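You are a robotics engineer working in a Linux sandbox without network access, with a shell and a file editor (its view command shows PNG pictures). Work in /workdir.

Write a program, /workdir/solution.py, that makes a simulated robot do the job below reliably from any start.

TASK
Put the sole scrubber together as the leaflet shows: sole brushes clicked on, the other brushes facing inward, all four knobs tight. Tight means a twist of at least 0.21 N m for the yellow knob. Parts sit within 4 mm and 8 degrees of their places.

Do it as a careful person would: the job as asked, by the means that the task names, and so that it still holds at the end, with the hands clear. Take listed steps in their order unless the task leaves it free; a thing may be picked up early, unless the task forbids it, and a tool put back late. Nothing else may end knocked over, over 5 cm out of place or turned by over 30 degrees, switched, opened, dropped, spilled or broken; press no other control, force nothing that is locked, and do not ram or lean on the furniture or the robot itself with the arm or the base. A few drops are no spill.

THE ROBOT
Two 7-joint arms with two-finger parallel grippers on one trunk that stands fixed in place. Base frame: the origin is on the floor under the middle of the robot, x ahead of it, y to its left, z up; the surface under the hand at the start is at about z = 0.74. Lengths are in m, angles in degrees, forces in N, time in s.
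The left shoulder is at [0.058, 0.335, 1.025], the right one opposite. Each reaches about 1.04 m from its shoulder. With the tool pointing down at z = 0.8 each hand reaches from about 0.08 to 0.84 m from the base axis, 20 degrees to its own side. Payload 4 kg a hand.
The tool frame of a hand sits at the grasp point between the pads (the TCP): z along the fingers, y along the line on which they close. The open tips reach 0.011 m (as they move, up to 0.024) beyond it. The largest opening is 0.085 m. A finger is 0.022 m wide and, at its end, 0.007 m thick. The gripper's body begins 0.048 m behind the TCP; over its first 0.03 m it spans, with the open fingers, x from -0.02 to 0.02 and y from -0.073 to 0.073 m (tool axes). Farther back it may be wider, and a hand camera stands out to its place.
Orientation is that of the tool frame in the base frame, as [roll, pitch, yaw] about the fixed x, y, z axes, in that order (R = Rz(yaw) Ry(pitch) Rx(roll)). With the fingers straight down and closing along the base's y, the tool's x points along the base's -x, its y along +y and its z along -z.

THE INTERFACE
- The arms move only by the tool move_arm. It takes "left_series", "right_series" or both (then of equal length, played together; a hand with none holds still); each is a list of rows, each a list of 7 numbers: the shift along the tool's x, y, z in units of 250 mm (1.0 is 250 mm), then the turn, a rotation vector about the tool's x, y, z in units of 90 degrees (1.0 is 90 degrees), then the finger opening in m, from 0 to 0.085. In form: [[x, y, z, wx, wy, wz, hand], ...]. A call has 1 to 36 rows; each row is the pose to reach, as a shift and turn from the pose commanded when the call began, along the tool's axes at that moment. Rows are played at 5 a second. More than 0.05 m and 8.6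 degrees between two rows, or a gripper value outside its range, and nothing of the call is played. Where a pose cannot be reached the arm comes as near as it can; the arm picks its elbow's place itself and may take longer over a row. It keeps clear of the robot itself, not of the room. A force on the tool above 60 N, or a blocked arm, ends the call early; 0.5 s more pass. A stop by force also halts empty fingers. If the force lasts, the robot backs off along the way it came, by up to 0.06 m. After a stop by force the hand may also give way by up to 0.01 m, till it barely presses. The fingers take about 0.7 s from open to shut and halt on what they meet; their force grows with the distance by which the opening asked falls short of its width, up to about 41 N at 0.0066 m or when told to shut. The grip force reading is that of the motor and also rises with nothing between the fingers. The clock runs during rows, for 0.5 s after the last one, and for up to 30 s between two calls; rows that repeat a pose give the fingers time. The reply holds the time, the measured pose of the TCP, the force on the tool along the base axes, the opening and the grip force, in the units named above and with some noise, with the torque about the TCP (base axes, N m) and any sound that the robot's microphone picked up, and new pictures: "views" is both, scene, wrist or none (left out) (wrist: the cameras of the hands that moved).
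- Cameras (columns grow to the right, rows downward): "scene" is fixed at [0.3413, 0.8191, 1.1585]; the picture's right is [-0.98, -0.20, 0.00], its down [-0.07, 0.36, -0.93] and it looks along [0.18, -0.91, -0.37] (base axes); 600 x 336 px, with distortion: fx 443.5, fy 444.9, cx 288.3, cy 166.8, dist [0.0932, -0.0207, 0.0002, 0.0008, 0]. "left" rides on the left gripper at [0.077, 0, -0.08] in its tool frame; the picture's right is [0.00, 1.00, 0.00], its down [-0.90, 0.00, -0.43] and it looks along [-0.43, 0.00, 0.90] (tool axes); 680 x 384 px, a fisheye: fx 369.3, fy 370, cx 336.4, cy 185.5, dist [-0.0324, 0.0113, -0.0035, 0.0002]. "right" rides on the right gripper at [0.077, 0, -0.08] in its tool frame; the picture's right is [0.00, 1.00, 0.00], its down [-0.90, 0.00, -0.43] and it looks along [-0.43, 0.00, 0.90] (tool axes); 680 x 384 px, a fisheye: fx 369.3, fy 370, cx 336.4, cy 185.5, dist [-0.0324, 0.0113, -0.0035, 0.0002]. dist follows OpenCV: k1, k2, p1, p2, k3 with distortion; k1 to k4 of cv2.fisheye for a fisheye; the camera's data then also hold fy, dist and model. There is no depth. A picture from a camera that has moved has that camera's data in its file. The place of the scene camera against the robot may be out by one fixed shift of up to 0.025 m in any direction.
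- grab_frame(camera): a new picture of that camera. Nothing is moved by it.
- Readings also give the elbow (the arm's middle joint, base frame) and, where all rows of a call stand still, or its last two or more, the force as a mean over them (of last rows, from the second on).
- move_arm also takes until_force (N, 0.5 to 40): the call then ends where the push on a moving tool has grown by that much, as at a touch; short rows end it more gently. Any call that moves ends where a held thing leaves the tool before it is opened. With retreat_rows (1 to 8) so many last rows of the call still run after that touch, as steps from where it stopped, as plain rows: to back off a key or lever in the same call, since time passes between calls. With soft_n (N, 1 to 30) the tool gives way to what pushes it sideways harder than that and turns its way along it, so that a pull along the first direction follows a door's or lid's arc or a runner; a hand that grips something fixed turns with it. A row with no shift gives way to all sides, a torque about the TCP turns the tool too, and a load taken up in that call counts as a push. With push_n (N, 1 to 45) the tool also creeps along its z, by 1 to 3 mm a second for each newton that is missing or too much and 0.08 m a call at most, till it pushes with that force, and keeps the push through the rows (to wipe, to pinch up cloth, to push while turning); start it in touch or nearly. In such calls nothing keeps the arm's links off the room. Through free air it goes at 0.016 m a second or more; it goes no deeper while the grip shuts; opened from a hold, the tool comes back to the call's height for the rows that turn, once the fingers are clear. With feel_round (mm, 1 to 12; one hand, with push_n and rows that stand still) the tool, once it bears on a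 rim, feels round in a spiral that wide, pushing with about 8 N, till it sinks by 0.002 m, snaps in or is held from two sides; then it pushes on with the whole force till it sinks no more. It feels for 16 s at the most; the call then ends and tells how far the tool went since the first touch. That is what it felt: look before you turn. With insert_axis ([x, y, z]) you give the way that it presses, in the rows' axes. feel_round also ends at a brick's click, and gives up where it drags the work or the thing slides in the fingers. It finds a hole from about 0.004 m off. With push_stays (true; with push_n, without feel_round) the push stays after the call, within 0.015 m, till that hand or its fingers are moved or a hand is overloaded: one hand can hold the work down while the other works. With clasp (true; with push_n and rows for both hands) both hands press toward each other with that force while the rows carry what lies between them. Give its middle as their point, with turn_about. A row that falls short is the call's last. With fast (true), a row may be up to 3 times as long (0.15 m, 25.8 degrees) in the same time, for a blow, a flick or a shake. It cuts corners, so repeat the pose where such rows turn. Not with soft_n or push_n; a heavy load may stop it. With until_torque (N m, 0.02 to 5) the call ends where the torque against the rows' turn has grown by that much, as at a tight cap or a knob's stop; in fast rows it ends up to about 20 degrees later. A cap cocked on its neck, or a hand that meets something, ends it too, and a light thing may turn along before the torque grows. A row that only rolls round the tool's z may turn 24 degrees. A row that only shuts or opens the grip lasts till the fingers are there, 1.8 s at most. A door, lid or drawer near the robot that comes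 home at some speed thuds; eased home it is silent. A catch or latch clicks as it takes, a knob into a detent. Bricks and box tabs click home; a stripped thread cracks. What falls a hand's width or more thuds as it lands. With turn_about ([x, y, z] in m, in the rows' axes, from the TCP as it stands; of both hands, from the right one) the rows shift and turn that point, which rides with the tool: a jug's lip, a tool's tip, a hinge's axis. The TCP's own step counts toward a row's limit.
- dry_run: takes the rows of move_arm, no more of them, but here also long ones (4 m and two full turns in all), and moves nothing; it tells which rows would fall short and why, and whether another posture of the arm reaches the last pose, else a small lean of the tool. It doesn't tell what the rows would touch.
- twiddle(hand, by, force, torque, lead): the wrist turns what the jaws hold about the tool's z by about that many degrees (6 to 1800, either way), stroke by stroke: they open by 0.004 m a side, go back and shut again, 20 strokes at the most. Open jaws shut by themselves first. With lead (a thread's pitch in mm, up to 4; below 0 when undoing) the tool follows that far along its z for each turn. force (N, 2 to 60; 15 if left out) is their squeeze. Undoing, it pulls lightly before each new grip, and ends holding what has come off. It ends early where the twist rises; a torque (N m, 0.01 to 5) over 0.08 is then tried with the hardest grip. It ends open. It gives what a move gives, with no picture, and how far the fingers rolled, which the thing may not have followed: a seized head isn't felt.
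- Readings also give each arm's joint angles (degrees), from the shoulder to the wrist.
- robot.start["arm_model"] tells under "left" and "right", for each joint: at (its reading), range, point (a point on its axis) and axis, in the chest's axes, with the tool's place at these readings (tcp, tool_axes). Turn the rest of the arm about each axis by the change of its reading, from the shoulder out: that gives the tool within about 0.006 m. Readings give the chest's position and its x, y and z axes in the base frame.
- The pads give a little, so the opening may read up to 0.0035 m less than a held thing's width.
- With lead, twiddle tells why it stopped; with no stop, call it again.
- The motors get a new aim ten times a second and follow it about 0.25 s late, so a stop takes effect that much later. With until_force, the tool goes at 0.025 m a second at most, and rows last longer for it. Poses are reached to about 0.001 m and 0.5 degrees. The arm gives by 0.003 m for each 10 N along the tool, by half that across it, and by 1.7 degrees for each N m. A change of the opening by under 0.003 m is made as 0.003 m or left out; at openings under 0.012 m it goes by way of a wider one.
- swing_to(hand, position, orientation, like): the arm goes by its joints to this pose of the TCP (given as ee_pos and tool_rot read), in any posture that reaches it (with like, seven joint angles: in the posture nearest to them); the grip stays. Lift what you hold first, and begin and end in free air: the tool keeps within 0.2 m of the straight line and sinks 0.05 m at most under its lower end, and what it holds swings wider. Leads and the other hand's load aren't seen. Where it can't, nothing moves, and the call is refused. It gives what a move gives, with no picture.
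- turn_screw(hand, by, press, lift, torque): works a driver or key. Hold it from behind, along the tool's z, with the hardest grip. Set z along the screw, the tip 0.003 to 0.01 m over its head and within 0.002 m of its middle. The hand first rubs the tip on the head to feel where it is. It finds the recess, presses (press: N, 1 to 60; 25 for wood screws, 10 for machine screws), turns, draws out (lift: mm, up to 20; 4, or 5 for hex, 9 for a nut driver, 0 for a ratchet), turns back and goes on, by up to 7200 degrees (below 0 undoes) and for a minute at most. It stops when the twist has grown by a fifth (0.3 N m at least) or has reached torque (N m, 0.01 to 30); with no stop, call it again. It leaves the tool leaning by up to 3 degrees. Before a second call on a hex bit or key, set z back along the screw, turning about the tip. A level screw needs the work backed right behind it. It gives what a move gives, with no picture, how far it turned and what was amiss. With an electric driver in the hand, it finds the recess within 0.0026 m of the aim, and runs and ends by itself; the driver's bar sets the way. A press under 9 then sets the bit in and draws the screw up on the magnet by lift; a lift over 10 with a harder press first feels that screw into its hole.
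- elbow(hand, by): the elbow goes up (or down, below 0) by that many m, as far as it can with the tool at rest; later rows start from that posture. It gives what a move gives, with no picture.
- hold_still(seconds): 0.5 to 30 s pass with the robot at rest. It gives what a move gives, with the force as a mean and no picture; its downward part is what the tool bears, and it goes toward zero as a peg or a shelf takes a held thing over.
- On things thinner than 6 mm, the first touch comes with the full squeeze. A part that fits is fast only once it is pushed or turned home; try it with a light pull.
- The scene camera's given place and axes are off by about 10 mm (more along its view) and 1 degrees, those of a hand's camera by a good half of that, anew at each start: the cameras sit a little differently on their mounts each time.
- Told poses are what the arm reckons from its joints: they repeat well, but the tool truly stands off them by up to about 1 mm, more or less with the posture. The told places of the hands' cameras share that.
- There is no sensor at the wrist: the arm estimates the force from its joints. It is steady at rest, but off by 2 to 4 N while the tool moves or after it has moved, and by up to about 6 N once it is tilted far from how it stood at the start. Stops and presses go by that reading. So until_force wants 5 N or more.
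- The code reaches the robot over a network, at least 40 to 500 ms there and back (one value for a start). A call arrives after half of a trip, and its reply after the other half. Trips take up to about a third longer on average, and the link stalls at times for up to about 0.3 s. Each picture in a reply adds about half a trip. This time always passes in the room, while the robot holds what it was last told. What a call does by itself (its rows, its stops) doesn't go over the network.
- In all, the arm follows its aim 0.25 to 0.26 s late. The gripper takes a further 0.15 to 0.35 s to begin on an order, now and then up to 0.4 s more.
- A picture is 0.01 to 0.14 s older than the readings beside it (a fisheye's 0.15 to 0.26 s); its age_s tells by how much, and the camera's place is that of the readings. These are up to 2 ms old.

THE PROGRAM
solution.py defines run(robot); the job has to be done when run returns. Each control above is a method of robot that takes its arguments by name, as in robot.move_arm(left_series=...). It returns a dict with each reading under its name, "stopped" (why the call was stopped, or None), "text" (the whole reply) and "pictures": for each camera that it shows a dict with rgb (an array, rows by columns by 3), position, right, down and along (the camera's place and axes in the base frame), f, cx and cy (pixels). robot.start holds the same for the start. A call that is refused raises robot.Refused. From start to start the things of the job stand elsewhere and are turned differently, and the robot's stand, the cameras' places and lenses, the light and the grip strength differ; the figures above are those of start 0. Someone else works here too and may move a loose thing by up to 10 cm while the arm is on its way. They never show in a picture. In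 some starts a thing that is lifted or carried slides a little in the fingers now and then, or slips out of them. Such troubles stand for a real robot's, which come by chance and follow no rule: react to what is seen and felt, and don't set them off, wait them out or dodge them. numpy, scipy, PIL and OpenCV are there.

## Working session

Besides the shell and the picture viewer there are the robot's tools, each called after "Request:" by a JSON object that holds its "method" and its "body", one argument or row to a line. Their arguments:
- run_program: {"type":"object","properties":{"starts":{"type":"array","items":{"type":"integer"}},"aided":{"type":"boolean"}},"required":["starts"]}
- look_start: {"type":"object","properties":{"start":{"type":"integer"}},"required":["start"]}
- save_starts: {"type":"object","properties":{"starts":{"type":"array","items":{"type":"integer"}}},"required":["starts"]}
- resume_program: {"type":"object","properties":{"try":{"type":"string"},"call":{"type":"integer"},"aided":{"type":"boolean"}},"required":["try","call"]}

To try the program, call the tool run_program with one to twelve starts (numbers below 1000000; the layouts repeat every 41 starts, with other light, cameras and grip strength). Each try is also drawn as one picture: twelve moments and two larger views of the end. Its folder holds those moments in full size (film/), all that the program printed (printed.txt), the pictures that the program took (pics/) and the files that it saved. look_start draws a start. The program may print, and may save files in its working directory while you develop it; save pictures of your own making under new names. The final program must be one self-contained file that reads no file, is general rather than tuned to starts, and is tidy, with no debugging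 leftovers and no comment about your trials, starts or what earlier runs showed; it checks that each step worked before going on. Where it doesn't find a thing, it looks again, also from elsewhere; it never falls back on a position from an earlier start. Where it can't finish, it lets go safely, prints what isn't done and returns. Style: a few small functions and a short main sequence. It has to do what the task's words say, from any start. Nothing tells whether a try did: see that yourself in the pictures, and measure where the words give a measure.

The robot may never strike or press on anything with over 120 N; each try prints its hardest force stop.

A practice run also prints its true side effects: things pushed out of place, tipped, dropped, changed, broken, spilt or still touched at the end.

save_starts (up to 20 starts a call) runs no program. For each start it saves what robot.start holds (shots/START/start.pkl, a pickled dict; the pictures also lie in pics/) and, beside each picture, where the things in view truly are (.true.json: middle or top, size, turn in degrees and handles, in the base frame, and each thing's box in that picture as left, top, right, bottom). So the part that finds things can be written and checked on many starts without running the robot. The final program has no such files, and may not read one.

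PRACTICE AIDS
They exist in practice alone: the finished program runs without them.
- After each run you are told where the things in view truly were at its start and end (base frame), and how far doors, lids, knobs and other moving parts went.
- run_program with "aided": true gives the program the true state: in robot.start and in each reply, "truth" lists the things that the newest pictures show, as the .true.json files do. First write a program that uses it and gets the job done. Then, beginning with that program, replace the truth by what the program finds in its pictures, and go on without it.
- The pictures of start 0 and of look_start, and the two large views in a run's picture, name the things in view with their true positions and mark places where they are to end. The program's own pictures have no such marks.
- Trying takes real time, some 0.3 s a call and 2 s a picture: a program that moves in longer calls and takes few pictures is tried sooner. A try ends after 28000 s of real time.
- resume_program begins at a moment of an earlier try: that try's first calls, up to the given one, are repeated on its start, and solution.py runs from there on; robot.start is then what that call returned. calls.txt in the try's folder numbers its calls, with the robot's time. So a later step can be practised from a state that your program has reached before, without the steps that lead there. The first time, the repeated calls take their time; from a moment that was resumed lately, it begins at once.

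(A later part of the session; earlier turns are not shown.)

View /workdir/runs/048_start37/film.png

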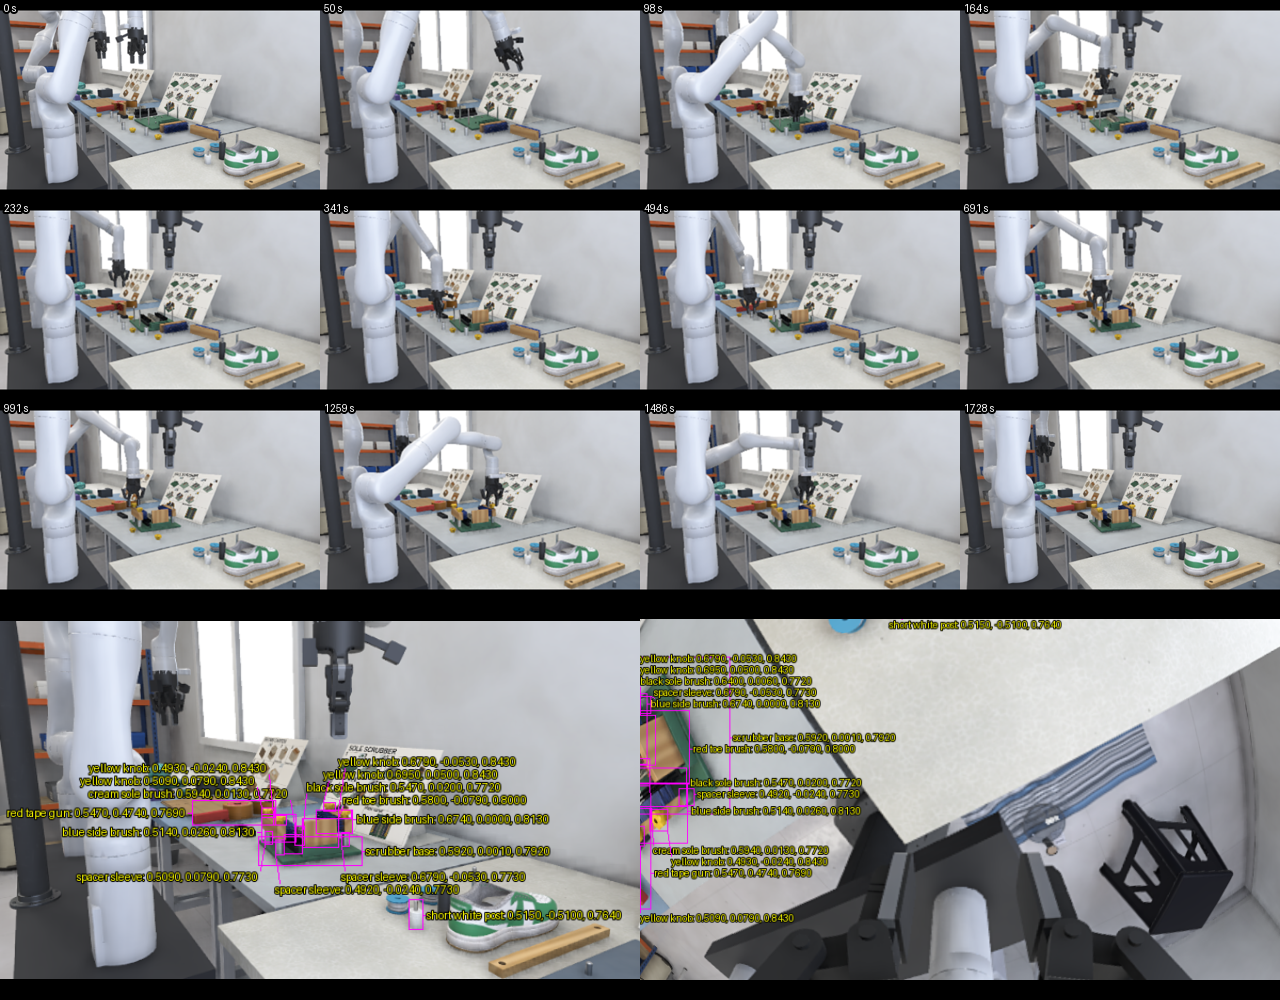

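View /workdir/runs/048_start36/film.png

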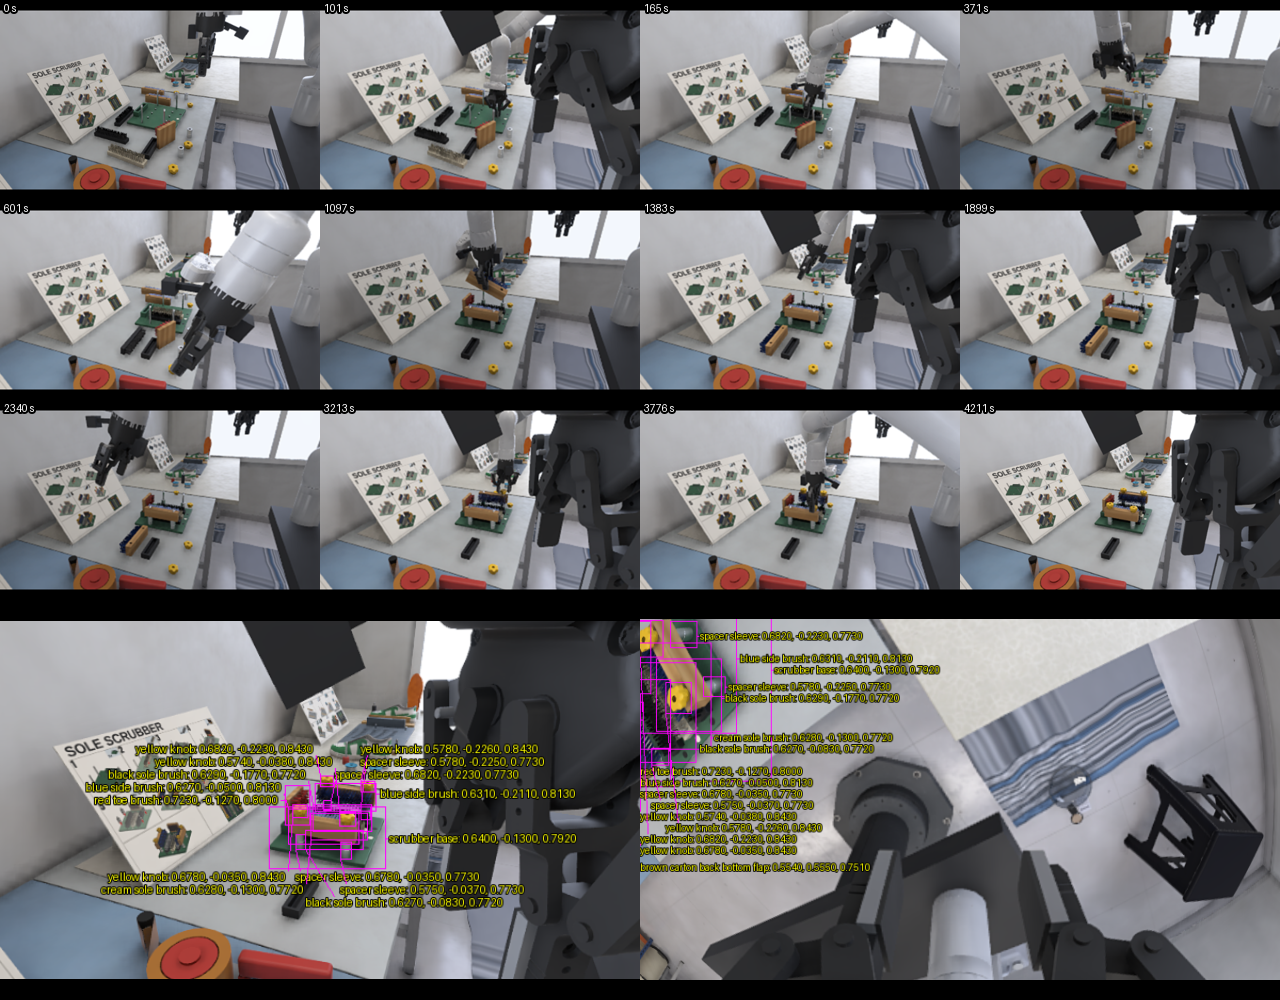

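```bash
cd /workdir && cat src/g_job.py
```

```text
# ---------------------------------------------------------------- handling

def approach(bench, arm, part, grip):
    """Brings the open fingers close before a grip on a part, correcting the part's pose by sight."""
    arm.spread(grip.opening)
    overview = bench.look_from(arm, backed(part.frame @ grip.frame, 0.055))
    bench.check(part, [overview])
    arm.move(arm.above(backed(part.frame @ grip.frame, 0.055), HOVER))
    arm.move(backed(part.frame @ grip.frame, 0.055))
    bench.check(part, [overview, arm.look()], (8, 5, 3))
    arm.move(backed(part.frame @ grip.frame, 0.04))


def straddle(arm, toe, grip):
    """Gets the fingers over the toe brush's whole length: one pushes its foot while the other comes down past its head."""
    def stage(push, lean, height):
        tool = turned(shifted(grip.frame, Y * 0.004), -X, lean, Y * (TOE_BACK - 0.005))
        return toe.frame @ shifted(tool, (0, height, push))

    arm.move(stage(-0.005, 10, 0.015))
    require(not arm.feel(stage(-0.005, 10, 0)), 'a finger landed on something by the toe brush')
    arm.move(stage(0.003, 10, 0), 0.002)
    arm.follow([stage(0.003 * (1 + share), 10 * (1 - share), 0) for share in np.linspace(0.05, 1, 20)], until_force=15)
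    arm.feel(stage(0.006, 0, -0.004), 15)


def pick(bench, part, way):
    arm, grip, part.frame = way.arm, way.grip, way.frame
    bench.loose.remove(part)
    arm.mishaps.append(part.frame @ grip.frame)
    approach(bench, arm, part, grip)
    if grip.width == WIDEST:
        straddle(arm, part, grip)
    else:
        arm.reach_for(part, grip)
    arm.grasp(part, grip)
    arm.mishaps.pop()
    arm.rise()


def check_in_hand(bench, arm, view):
    """Notes it if a view from the side shows that the held part has slid or pivoted between the pads."""
    part, seen = arm.part, Part(arm.part.kind, arm.part.frame)
    correct(seen, [view], bench.things + [arm.gripper()], (40, 30, 20, 12, 7, 4, 3), ways_of(arm.tool, [0, 2, 4]))
    if norm(seen.middle - part.middle) > 0.0025 or turn_between(seen.frame, part.frame) > 1.5:
        part.frame, arm.hold = seen.frame, inv(arm.tool) @ seen.frame


def show(bench, arm):
    """Holds a brush before the other hand's camera, to see how it lies between the pads."""
    if arm.part.kind not in (KNOB, SLEEVE):
        viewer = bench.other(arm)
        bench.send(arm, pose((0.58, 0.03 * arm.sign, 0.99), rot(X, -22 * arm.sign) @ down(0)))
        viewer.swing(backed(pose(arm.part.middle, rot(X, 45 * arm.sign) @ down(0)), 0.19))
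        check_in_hand(bench, arm, viewer.look())


def take_over(taker, giver, grip):
    """Closes in on the part in the other hand, correcting its place by sight, and grips it."""
    part, views = giver.part, []
    for distance in (0.11, 0.055):
        taker.move(backed(part.frame @ grip.frame, distance))
        views.append(taker.look())
        correct(part, views, [giver.gripper()], (14, 9, 5, 3), ways_of(taker.tool, [0, 1]))
    taker.move(backed(part.frame @ grip.frame, 0.04))
    taker.reach_for(part, grip)
    taker.grasp(part, grip)


def hand_over(bench, giver, put):
    """Passes the held part to the other arm in mid-air."""
    taker, grip = put.arm, put.grip
    show(bench, giver)
    frame = meeting(giver, inv(giver.hold), taker, grip.frame)[1]
    require(frame is not None, f'the hands cannot meet on the {giver.part.kind}')
    beside = shifted(backed(frame @ grip.frame, 0.13), Y * taker.sign * 0.1)
    bench.send(giver, frame @ inv(giver.hold))
    taker.spread(grip.opening)
    taker.swing(beside)
    try:
        take_over(taker, giver, grip)
    except Trouble:
        taker.move(backed(taker.tool, 0.05))
        taker.move(beside)
        raise
    giver.let_go(0.014)
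    giver.move(backed(giver.tool, 0.05), 0.005)
    giver.move(shifted(backed(giver.tool, 0.05), Y * giver.sign * 0.1))


def put_down(bench, arm, base, shunned=()):
    """Lowers the held part onto a handy place, clear of the scrubber with its base at that pose, and lets go."""
    show(bench, arm)
    holds = [Way(cost, arm, arm.grip._replace(frame=backed(inv(arm.hold), slack)), None) for cost, slack in ((0, 0), (5, 0.01))]
    place, best = removal(bench, arm.part.kind, holds, base, shunned)
    require(best, f'there is no room to put the {arm.part.kind} down')
    goal = best.put.frame @ inv(arm.hold)
    bench.send(arm, goal)
    arm.move(arm.above(goal, HOVER))
    arm.move(shifted(goal, UP * 0.04))
    arm.feel(shifted(goal, -UP * 0.012))
    landed = gap(arm.tool, goal) < 0.01
    arm.let_go(0.012)
    arm.move(backed(arm.tool, 0.03), 0.01)
    arm.rise()
    require(landed, f'the {place.kind} did not come down as it should')
    bench.loose.append(place)
    return place


def relocate(bench, part, base):
    """Carries a part to a better place, and tells whether there is one."""
    picks = sorted(pick_ways(bench.arms, part, bench.things), key=lambda way: way.cost)
    former = Part(part.kind, part.frame)
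    best = removal(bench, part.kind, picks, base, [former])[1]
    if best:
        pick(bench, part, best.pick)
        if toppled(put_down(bench, best.pick.arm, base, [former])):
            take_stock(bench)
    return bool(best)


def slide(bench, part, shift, arm, tool):
    """Lays the shut fingertips on a part, slides it along, and looks where it has got to."""
    arm.spread(0)
    bench.send(arm, tool)
    arm.move(arm.above(tool, HOVER))
    arm.move(shifted(tool, UP * 0.02))
    if arm.feel(shifted(tool, -UP * 0.025), stride=0.002):
        arm.follow(arm.line(shifted(arm.tool, shift + unit(shift) * 0.003), 0.002), push_n=7)
    arm.move(shifted(arm.tool, UP * 0.03), 0.01)
    take_stock(bench)


def make_room(bench, parts, base):
    """Moves one of these parts elsewhere, or else what keeps the fingers off it."""
    part = first_to_move(bench, parts)
    if not (part and relocate(bench, part, base)):
        slide(bench, *best_slide(bench, parts))


def base_grips(bench, shift):
    """Grips to draw the base by: on the middle stud of its near end or, once that is covered, on the brush there."""
    if bench.filled:
        return [grip._replace(frame=LEAFLET[0].frame @ grip.frame) for grip in pinches(CREAM, 0)]
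    stud = min(np.array(STUDS) / 1000, key=lambda stud: carry(bench.base.frame, (*stud, 0))[0])
    frames = [pose((*stud, 0.0395), down(yaw)) for yaw in (0, 90, 180, 270)]
    return [Grip(frame, 0.008, 0.03, 3 - 3 * abs((bench.base.frame @ frame)[:3, 1] @ unit(shift)), 'mount')
            for frame in frames]


def drag_base(bench, shift):
    base, handle = bench.base, Part(BASE, bench.base.frame)
    way = cheapest(ways(bench.arms, handle, base_grips(bench, shift), bench.things))
    require(way, 'the base cannot be gripped')
    arm, grip = way.arm, way.grip
    approach(bench, arm, base, grip)
    arm.reach_for(base, grip)
    arm.grasp(handle, grip)
    start, arm.part = arm.tool, None
    arm.feel(shifted(start, shift), 38)
    arm.feel(shifted(start, shift + unit(shift) * 0.004), 38)
    base.frame = shifted(base.frame, (arm.tool - start)[:3, 3] * (1, 1, 0))
    arm.let_go(0.02)
    arm.rise(TRANSIT)
    bench.check(base, [arm.look()], (30, 20, 12, 7, 4, 3))


def bring_base_near(bench):
    """The knobs can only be turned from straight above, so a base that stands too far off is drawn nearer."""
    for _ in range(12):
        if within_reach(bench.arms, bench.base):
            return
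        shift = base_shift(bench)
        ahead = ahead_of(bench.base, shift, bench.loose)
        if ahead:
            make_room(bench, ahead, Part(BASE, shifted(bench.base.frame, shift)))
        else:
            drag_base(bench, shift)
    raise Trouble('the base is still out of reach')


# ---------------------------------------------------------------- assembling

def on_post(arm):
    """Whether the held knob has hardly any play from side to side, as on its post; it ends in the middle of that play."""
    start, stops = arm.tool, []
    for side in (0.009, -0.009):
        arm.feel(shifted(start, start[:3, 0] * side), stride=0.002)
        stops.append(arm.tool[:3, 3])
    arm.move(pose(np.mean(stops, 0), start[:3, :3]), 0.002)
    return norm(stops[0] - stops[1]) < 0.0017 and tilt(arm.tool) > 175


def click_on(arm, goal):
    """Presses the held sole brush onto its studs, feeling round for them if need be; tells whether it clicked."""
    arm.heard = ''
    for options in ({}, {'feel_round': 5}, {}):
        arm.feel(lowered(arm.tool, goal))
        arm.press(30, **options)
        if 'snap' in arm.heard:
            return True
    return False


def lowered(tool, goal):
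    """The pose straight below the tool, a little deeper than the goal."""
    return shifted(tool, UP * (goal[2, 3] - 0.01 - tool[2, 3]))


def slide_on(arm, goal):
    """Lowers the held part onto its posts or into its slot, feeling round where it catches; tells whether it is home."""
    kind, hopeful = arm.part.kind, True
    touched = arm.feel(shifted(arm.tool, -UP * 0.016), stride=0.001)
    for searches_left in (2, 1, 0):
        touched, height = touched or arm.feel(lowered(arm.tool, goal)), arm.tool[2, 3]
        if not touched or norm((arm.tool - goal)[:2, 3]) > 0.009 or turn_between(arm.tool, goal) > 6:
            break
        if height - goal[2, 3] < {TOE: 0.006, SLEEVE: 0.025}.get(kind, 0.011) and (kind != KNOB or on_post(arm)):
            return True
        if not (searches_left and hopeful):
            break
        touched, hopeful = False, arm.press(8, feel_round=4) or arm.tool[2, 3] < height - 0.005
    return kind == KNOB and arm.feel(shifted(arm.tool, UP * 0.012), 12, 0.002)      # a light pull: has its thread taken?


def tighten(arm, height):
    """Runs the knob in the fingers down its thread till the twist is well over what counts as tight.

    The thread is some six turns long, so a stop that comes much sooner is tried again with a fresh grip."""
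    start, arm.part = np.r_[arm.tool[:2, 3], height], None
    for turns in range(1, 11):
        arm.heard = ''
        stopped = arm.call('twiddle', hand=arm.side, by=360, force=15, torque=0.45, lead=LEAD * 1000)
        arm.opening = arm.width
        if 'torque asked for' in stopped and turns >= 5:
            return
        require('thud' not in arm.heard, 'a knob came off its post')
        arm.feel(pose(start - UP * LEAD * min(turns, 5), down(heading(arm.tool))), stride=0.002)
    raise Trouble('a knob does not get tight')


def finish_step(bench, seat, arm):
    """Lets go of a part in its seat; a knob is tightened first, and a brush that does not click is looked at."""
    if seat.kind == KNOB:
        tighten(arm, (bench.seated(seat).frame @ arm.grip.frame)[2, 3])
    else:
        arm.let_go()
    if seat.kind in (TOE, SIDE):
        arm.move(backed(arm.tool, 0.06), 0.01)
        seen = bench.seated(seat)
        fit([seen], [arm.look()], bench.things, (20, 14, 9, 5, 3), freedom=ways_of(seen.frame, [0, 1, 3, 5]))
        miss = norm(seen.corners - bench.seated(seat).corners, axis=1).max()
        require(seen.match > 0.3 and miss < 0.011, f'the {seat.kind} is not where it should be')
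    bench.filled.append(seat)
    bench.begun = None
    arm.rise()


def mount(bench, seat, way):
    """Takes the held part to its seat, lines it up by sight and puts it in."""
    arm, place = way.arm, inv(bench.base.frame) @ way.frame

    def goal(height=0.0):
        tool = bench.base.frame @ place @ inv(arm.hold)
        room = hand(tool, arm.width).distance(points_near(tool[:3, 3], bench.things))
        require(room > -0.002, f'the {seat.kind} has slid too far between the pads')
        return shifted(tool, UP * height)

    for attempt in range(4):
        if attempt or seat.kind == TOE:
            show(bench, arm)
        bench.send(arm, goal())
        arm.rise(TRANSIT if seat.kind in (TOE, SIDE) else CARRY)      # these two hide much of the base from near
        overview = arm.look()
        bench.check(bench.base, [overview])
        bench.begun = seat
        arm.move(arm.above(goal(), HOVER))
        arm.move(goal(seat.slide + 0.014))
        correct(bench.base, [overview, arm.look()], bench.things + [arm.part], (8, 5, 3))
        arm.move(goal(seat.slide + 0.01))
        if (click_on if seat.kind in (CREAM, BLACK) else slide_on)(arm, goal()):
            return finish_step(bench, seat, arm)
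        arm.move(shifted(arm.tool, UP * (goal(seat.slide + 0.014) - arm.tool)[2, 3]), 0.01)
    raise Trouble(f'the {seat.kind} does not go into its place')


def resume_step(bench):
    """A part that has gone missing by its seat may be in it: it is felt for there, and its step is finished."""
    seat, bench.begun = bench.begun, None
    way = seat and bench.missing(seat.kind) and cheapest(seat_ways(bench.arms, seat, bench.base, bench.things))
    if way:
        arm, part, tool = way.arm, Part(seat.kind, way.frame), way.frame @ way.grip.frame
        arm.spread(way.grip.opening)
        bench.send(arm, tool)
        arm.move(arm.above(tool, HOVER + 0.02))
        arm.reach_for(part, way.grip)
        arm.grasp(part, way.grip)
        bench.begun = seat
        if seat.kind in (KNOB, SLEEVE):
            finish_step(bench, seat, arm)
        else:
            mount(bench, seat, way)


def fill_next_seat(bench):
    """Does the leaflet's next step, after moving what hinders it."""
    for _ in range(6):
        best, part, seat = choose(bench) or (None, None, bench.unfilled[0])
        hindrance = in_the_way(bench, part, seat)
        if best and not hindrance:
            pick(bench, part, best.pick)
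            if best.put.arm is not best.pick.arm:
                hand_over(bench, best.pick.arm, best.put)
            return mount(bench, seat, best.put)
        make_room(bench, [hindrance] if hindrance else [part for part in bench.loose if part.kind == seat.kind], bench.base)
    raise Trouble(f'there is no way to bring a {seat.kind} to its place')


def free_hands(bench):
    """Takes the hands up, and puts down whatever they hold."""
    for arm in bench.arms:
        if arm.squeezing and not arm.part:
            arm.let_go(0.012)
        arm.rise()
    for arm in bench.arms:
        if arm.part:
            put_down(bench, arm, bench.base)


def assemble(bench):
    free_hands(bench)
    take_stock(bench)
    resume_step(bench)
    bring_base_near(bench)
    while bench.unfilled:
        fill_next_seat(bench)


def clear_off(bench):
    free_hands(bench)
    for arm in bench.arms:
        arm.park()


def persist(robot, bench, work, attempts):
    """Does some work, and begins it anew from where things stand whenever a step does not work out."""
    for _ in range(attempts):
        try:
            return work(bench)
        except (Trouble, robot.Refused, ValueError, cv2.error) as trouble:
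            print(trouble)


def run(robot):
    bench = Bench(robot)
    persist(robot, bench, assemble, ATTEMPTS)
    persist(robot, bench, clear_off, 3)
    print('Not done: ' + ', '.join(seat.kind for seat in bench.unfilled) if bench.unfilled else 'The scrubber is together.')
```

```bash
cd /workdir && cat src/d_arm.py && grep -n "ATTEMPTS" src/*.py && cat dev/cl.sh dev/pic.py dev/res.sh
```

```text
# ---------------------------------------------------------------- the arms

class Arm:
    UPPER, FORE, HAND, STRETCH, BEND = 0.421, 0.314, 0.31, 0.722, 112

    def __init__(self, robot, side, mishaps):
        self.robot, self.side, self.sign = robot, side, 1 if side == 'left' else -1
        self.shoulder = np.array([0.06, 0.335 * self.sign, 1.025])
        self.lens, self.opening, self.parked, self.heard = Lens(), WIDEST, False, ''
        self.part = self.grip = self.hold = None      # what it holds, by which grip, and how that lies in the tool
        self.mishaps = mishaps      # poses at which either arm failed to pick something up
        self.note(robot.start)

    def note(self, reply):
        turn = Rotation.from_euler('xyz', reply[self.side + '_tool_rot'], degrees=True).as_matrix()
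        self.tool, self.width = pose(reply[self.side + '_ee_pos'], turn), reply[self.side + '_grip_width']
        self.heard += ' '.join(line for line in reply['text'].splitlines() if line.startswith('heard'))
        if self.part:
            self.part.frame = self.tool @ self.hold

    def call(self, control, **arguments):
        """Runs a control, makes sure that a held part is still there, and returns why it stopped early, if it did."""
        reply = getattr(self.robot, control)(**arguments)
        self.note(reply)
        self.parked, stopped = False, reply['stopped'] or ''
        if self.part and ('left the tool' in stopped or not self.squeezing):
            kind, self.part = self.part.kind, None
            raise Trouble(f'the {kind} slipped out of the fingers')
        return stopped

    @property
    def squeezing(self):
        return self.width > self.opening + 0.0025

    def wrist(self, tool):
        return tool[:3, 3] - self.HAND * tool[:3, 2] - self.shoulder

    def joints(self, tool):
        """The joint angles for a pose, with the elbow up."""
        x, y, z = wrist = self.wrist(tool)
        a, b, c = self.UPPER, self.FORE, norm(wrist)
        bearing, elbow = np.arctan2(y, x), np.arccos(np.clip((c * c - a * a - b * b) / (2 * a * b), -1, 1))
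        lean = np.arccos(z / c) - np.arctan2(b * np.sin(elbow), a + b * np.cos(elbow))
        rest = (rot(UP, np.degrees(bearing)) @ rot(Y, np.degrees(lean + elbow))).T @ tool[:3, :3]
        return np.degrees([-self.sign * bearing, lean, 0, elbow, self.sign * np.arctan2(rest[1, 2], rest[0, 2]),
                           np.arccos(np.clip(rest[2, 2], -1, 1)), self.sign * np.arctan2(-rest[2, 1], rest[2, 0])])

    def leeway(self, tool):
        """How many degrees the joints have to spare at a pose."""
        elbow, roll, bend, twist = np.abs(self.joints(tool)[3:])
        return min(elbow - 21, 140 - elbow, 150 - roll, bend - 15, self.BEND - bend, (165 - twist) / 2)

    def strain(self, tool):
        """Near 0 for an easy pose, 1 at the edge of what the arm can do, and infinite beyond."""
        room = self.leeway(tool) if norm(self.wrist(tool)) < self.STRETCH else 0
        return 1 / (1 + room / 10) if room > 0 else np.inf

    def doubt(self, tool):
        """A cost if a grip has failed at about this pose, which is infinite after the second time."""
        count = sum(gap(tool, other) < 0.007 and turn_between(tool, other) < 8 for other in self.mishaps)
        return 3 * count if count < 2 else np.inf

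    def gripper(self):
        return hand(self.tool, self.width)

    def look(self):
        return View(self.robot.grab_frame(camera=self.side)['pictures'][self.side], self.lens, self.gripper())

    def follow(self, poses, **options):
        """Plays poses of the tool as rows."""
        steps = inv(self.tool) @ np.array(poses)
        turns = Rotation.from_matrix(steps[:, :3, :3]).as_rotvec(degrees=True)
        rows = np.c_[steps[:, :3, 3] / 0.25, turns / 90, np.full(len(steps), self.opening)]
        return self.call('move_arm', **{self.side + '_series': rows.tolist()}, **options)

    def line(self, goal, stride):
        count = int(min(34, max(gap(self.tool, goal) / stride, turn_between(self.tool, goal) / 6))) + 1
        return [between(self.tool, goal, share) for share in np.arange(1, count + 1) / count] + [goal]

    def move(self, goal, stride=0.025):
        """Goes straight to a pose through free air, and once more if it ends beside it."""
        for _ in range(2):
            stopped = self.follow(self.line(goal, stride))
            require(not stopped, f'the {self.side} arm was {stopped}')
            if gap(self.tool, goal) < 0.003:
                break
        require(gap(self.tool, goal) < 0.01, f'the {self.side} arm fell short')

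    def feel(self, goal, force=6, stride=0.004):
        """Goes slowly toward a pose, and tells whether it touched something on the way."""
        return bool(self.follow(self.line(goal, stride), until_force=force))

    def press(self, force, **options):
        """Pushes straight down."""
        return self.follow([self.tool] * 4, push_n=force, insert_axis=(-self.tool[2, :3]).tolist(), **options)

    def fingers(self, opening):
        self.opening = float(np.clip(opening, 0, WIDEST))
        self.follow([self.tool])

    def spread(self, opening):
        if abs(self.opening - opening) > 0.002:
            self.fingers(opening)

    def swing_straight(self, tool):
        angles = Rotation.from_matrix(tool[:3, :3]).as_euler('xyz', degrees=True)
        stopped = self.call('swing_to', hand=self.side, position=tool[:3, 3].tolist(), orientation=angles.tolist(),
                            like=self.joints(tool).tolist())
        require(not stopped, f'the swing of the {self.side} arm was {stopped}')

    def swing(self, tool):
        """Goes to a pose by its joints, by way of an easy pose if there is no direct way."""
        try:
            self.swing_straight(tool)
        except self.robot.Refused:
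            self.swing_straight(pose((0.52, 0.2 * self.sign, 1.06), down(0)))
            self.swing_straight(tool)

    def lowest(self, tool):
        """The height of the lowest point of the hand, and of what it carries, at a pose."""
        things = [hand(tool, self.width)] + ([Part(self.part.kind, tool @ self.hold)] if self.part else [])
        return min(thing.corners[:, 2].min() for thing in things)

    def above(self, tool, height):
        """The pose raised till all that the hand carries is that high; drawn in and straightened if the arm needs it."""
        tool = shifted(tool, UP * max(height - self.lowest(tool), 0))
        wrist = self.wrist(tool)
        excess = norm(wrist[:2]) - np.sqrt((self.STRETCH - 0.0005) ** 2 - wrist[2] ** 2)
        tool = shifted(tool, -unit(wrist * (1, 1, 0)) * max(excess, 0))
        if self.joints(tool)[5] > self.BEND + 1 and tilt(tool) < 175:
            return self.above(turned(tool, np.cross(UP, tool[:3, 2]), 3, tool[:3, 3]), height)
        return tool

    def rise(self, height=CARRY):
        goal = self.above(self.tool, height)
        if goal[2, 3] - self.tool[2, 3] > 0.003:
            self.move(goal)

    def level_way(self, goal):
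        """The stops of a way to a pose that keeps above the posts: straight, or turning another way round."""
        halfway = between(self.tool, goal, 0.5)
        detours = [self.above(turned(halfway, UP, turn, halfway[:3, 3]), CARRY) for turn in (0, 180, 90, -90)]
        for stops in [[goal]] + [[detour, goal] for detour in detours]:
            steps = [between(a, b, share) for a, b in zip([self.tool, *stops], stops) for share in np.linspace(0.05, 1, 20)]
            if all(self.leeway(step) > -2 and self.lowest(step) > HOVER + 0.005 for step in steps):
                return stops
        return []

    def travel(self, tool):
        """Goes up and over to above a pose; a part is carried gently and no higher than need be, if the joints allow it."""
        self.rise()
        stops = self.level_way(self.above(tool, CARRY)) if self.part else []
        for stop in stops:
            self.move(stop)
        if not stops:
            self.rise(TRANSIT)
            self.swing(self.above(tool, TRANSIT))

    def park(self):
        if not self.parked:
            self.travel(pose((0.36, 0.5 * self.sign, 1.1), down(30 * self.sign)))
            self.parked = True

    def reach_for(self, part, grip):
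        goal = part.frame @ grip.frame
        if self.feel(goal) and gap(self.tool, goal) > 0.002:
            self.feel(goal, 8, 0.002)
        require(gap(self.tool, goal) < 0.005, f'the fingers met something by the {part.kind}')

    def grasp(self, part, grip):
        self.fingers(grip.width - 0.012)
        if abs(self.width - grip.width) > (0.004 if grip.use == 'mount' else 0.008):
            self.fingers(grip.opening)
            raise Trouble(f'the fingers did not close on the {part.kind} as they should')
        hold = inv(grip.frame)
        hold[2, 3] = (inv(self.tool) @ part.frame)[2, 3]
        self.part, self.grip, self.hold = part, grip, grip.squaring @ hold

    def let_go(self, room=0.009):
        self.part = None
        self.fingers(self.width + room)


src/a_head.py:18:ATTEMPTS = 16
src/g_job.py:357:    persist(robot, bench, assemble, ATTEMPTS)
#!/bin/bash
awk -v a=$2 -v b=$3 '$1+0>=a&&$1+0<=b&&$1~/^[0-9]+$/' runs/$1/log.txt | sed 's/stopped in row \([0-9]*\) ([a-z]* hand): the force on the tool changed.*/TOUCH \1/; s/  */ /g; s/move_ //; s/.until_force.: /f/' | cut -c1-${4:-200}
# pic.py RUN idx... : overlays of the believed things on the program's pictures -> dev/a.png
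exec(open('/workdir/dev/lib.py').read())
def loadrun(run):
    d=glob.glob(f'/workdir/runs/{run}*')[0]; P=pickle.load(open(d+'/pics.pkl','rb'))
    fs=[f for f in sorted(glob.glob(d+'/pics/*.png'),key=lambda f:int(f.split('/')[-1].split('_')[0])) if not f.split('/')[-1].startswith('000')]
    for p,f in zip(P,fs): p['file']=f
    return P
def view_of(p,lens=None):
    p['rgb']=cv2.imread(p['file'])[...,::-1].copy()
    if lens is None: lens=Lens(); lens.offset=p['offset']; lens.white=p['white']
    return View(p,lens,hand(p['tool'],p['width']))
def things_of(p): return [Part(k,f.copy()) for k,f in p['things']]
def truths_of(p): return [true_part(dict(t,kind=kind_of(t['name']))) for t in p['truth'] or [] if kind_of(t['name'])]
if __name__=='__main__' and sys.argv[0].endswith('pic.py'):
    P=loadrun(sys.argv[1]); ims=[]; raw='-r' in sys.argv; idx=[int(a) for a in sys.argv[2:] if a[0]!='-']
    for i in idx:
        v=view_of(P[i]); z=2 if len(idx)==1 else 1
        im=overlay(v,[] if raw else things_of(P[i]),z).copy(); cv2.putText(im,str(i),(5,16),0,0.5,(0,0,255),1); ims.append(im)
    c=1 if len(ims)==1 else 2
    while len(ims)%c: ims.append(ims[0]*0)
    cv2.imwrite('/workdir/dev/a.png',np.vstack([np.hstack(ims[i:i+c]) for i in range(0,len(ims),c)]))
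#!/bin/bash
# res.sh RUN CALL [extra] : dev build that takes up the bench state saved at that call
cd /workdir
S=$(python3 -c "
import pickle,glob
s=pickle.load(open(glob.glob('runs/$1*')[0]+'/states.pkl','rb'))[$2]; s['n']=$2; print('RESUME[0]='+repr(s).replace('np.float64','float').replace('np.True_','True'))")
./make.sh dev "$S; $3"
```

```bash
cd /workdir && ls runs/048_start36 runs/048_start37; grep -n -i "refus\|no way" runs/048_start36/calls.txt | cut -c1-260 | head -30; ls runs/048_start37/pics | grep -v json | tail -30
```

```text
runs/048_start36:
calls.txt
film
film.png
pics
printed.txt
solution.py

runs/048_start37:
calls.txt
film
film.png
pics
printed.txt
solution.py
257_left.png
260_left.png
271_right.png
274_right.png
282_right.png
285_right.png
291_right.png
294_right.png
297_right.png
306_right.png
309_right.png
318_right.png
323_left.png
326_left.png
332_left.png
336_left.png
363_left.png
366_left.png
373_left.png
376_left.png
404_right.png
407_right.png
414_right.png
417_right.png
443_right.png
446_right.png
461_left.png
464_left.png
470_left.png
473_left.png
```

```bash
cd /workdir && head -5 runs/048_start36/calls.txt | cut -c1-250; grep -n "swing_to" runs/048_start36/calls.txt | cut -c1-260 | sed -n 20,90p
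```

```text
1 8.6 s swing_to
2 17.5 s swing_to
3 17.7 s grab_frame
4 20.1 s swing_to
5 20.2 s grab_frame
97:97 229.1 s swing_to
99:99 235.8 s swing_to
100:100 238.6 s swing_to
102:102 241.2 s swing_to
104:104 246.7 s swing_to
106:106 257.3 s swing_to
108:108 264.1 s swing_to
109:109 268.3 s swing_to
111:111 273.5 s swing_to
113:113 276.4 s swing_to
115:115 279.9 s swing_to
117:117 283.5 s swing_to
118:118 287.8 s swing_to
120:120 293.0 s swing_to
122:122 295.8 s swing_to
124:124 299.3 s swing_to
127:127 334.7 s swing_to
128:128 338.0 s swing_to
138:138 363.1 s swing_to
140:140 365.7 s swing_to
142:142 371.2 s swing_to
144:144 381.8 s swing_to
146:146 388.6 s swing_to
147:147 391.3 s swing_to
149:149 393.8 s swing_to
151:151 399.3 s swing_to
153:153 409.9 s swing_to
155:155 416.6 s swing_to
156:156 420.9 s swing_to
158:158 426.1 s swing_to
160:160 428.9 s swing_to
162:162 432.4 s swing_to
164:164 436.0 s swing_to
165:165 440.2 s swing_to
167:167 445.4 s swing_to
169:169 448.4 s swing_to
171:171 451.9 s swing_to
174:174 490.6 s swing_to
184:184 508.8 s swing_to
186:186 513.0 s swing_to
196:196 535.4 s swing_to
197:197 538.3 s swing_to
199:199 540.9 s swing_to
201:201 546.4 s swing_to
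203:203 556.9 s swing_to
205:205 563.7 s swing_to
206:206 566.4 s swing_to
208:208 569.1 s swing_to
210:210 574.7 s swing_to
212:212 585.3 s swing_to
214:214 592.0 s swing_to
215:215 596.3 s swing_to
217:217 601.4 s swing_to
219:219 604.3 s swing_to
221:221 607.7 s swing_to
223:223 611.5 s swing_to
224:224 615.7 s swing_to
226:226 620.9 s swing_to
228:228 623.7 s swing_to
230:230 627.1 s swing_to
233:233 662.1 s swing_to
234:234 666.6 s swing_to
244:244 684.7 s swing_to
246:246 688.1 s swing_to
249:249 694.5 s swing_to
260:260 713.4 s swing_to
274:274 739.1 s swing_to
284:284 757.5 s swing_to
286:286 761.1 s swing_to
303:303 808.1 s swing_to
324:324 845.2 s swing_to
```

```bash
cd /workdir && python3 -c "
import cv2,numpy as np,glob
d='runs/048_start37/pics/'
fs=['257_left','260_left','285_right','294_right','297_right','306_right']
ims=[cv2.imread(d+f+'.png') for f in fs]
for im,f in zip(ims,fs): cv2.putText(im,f,(5,16),0,0.5,(0,0,255),1)
cv2.imwrite('dev/a.png',np.vstack([np.hstack(ims[i:i+2]) for i in range(0,6,2)]))"
```

```text
(no output)
```

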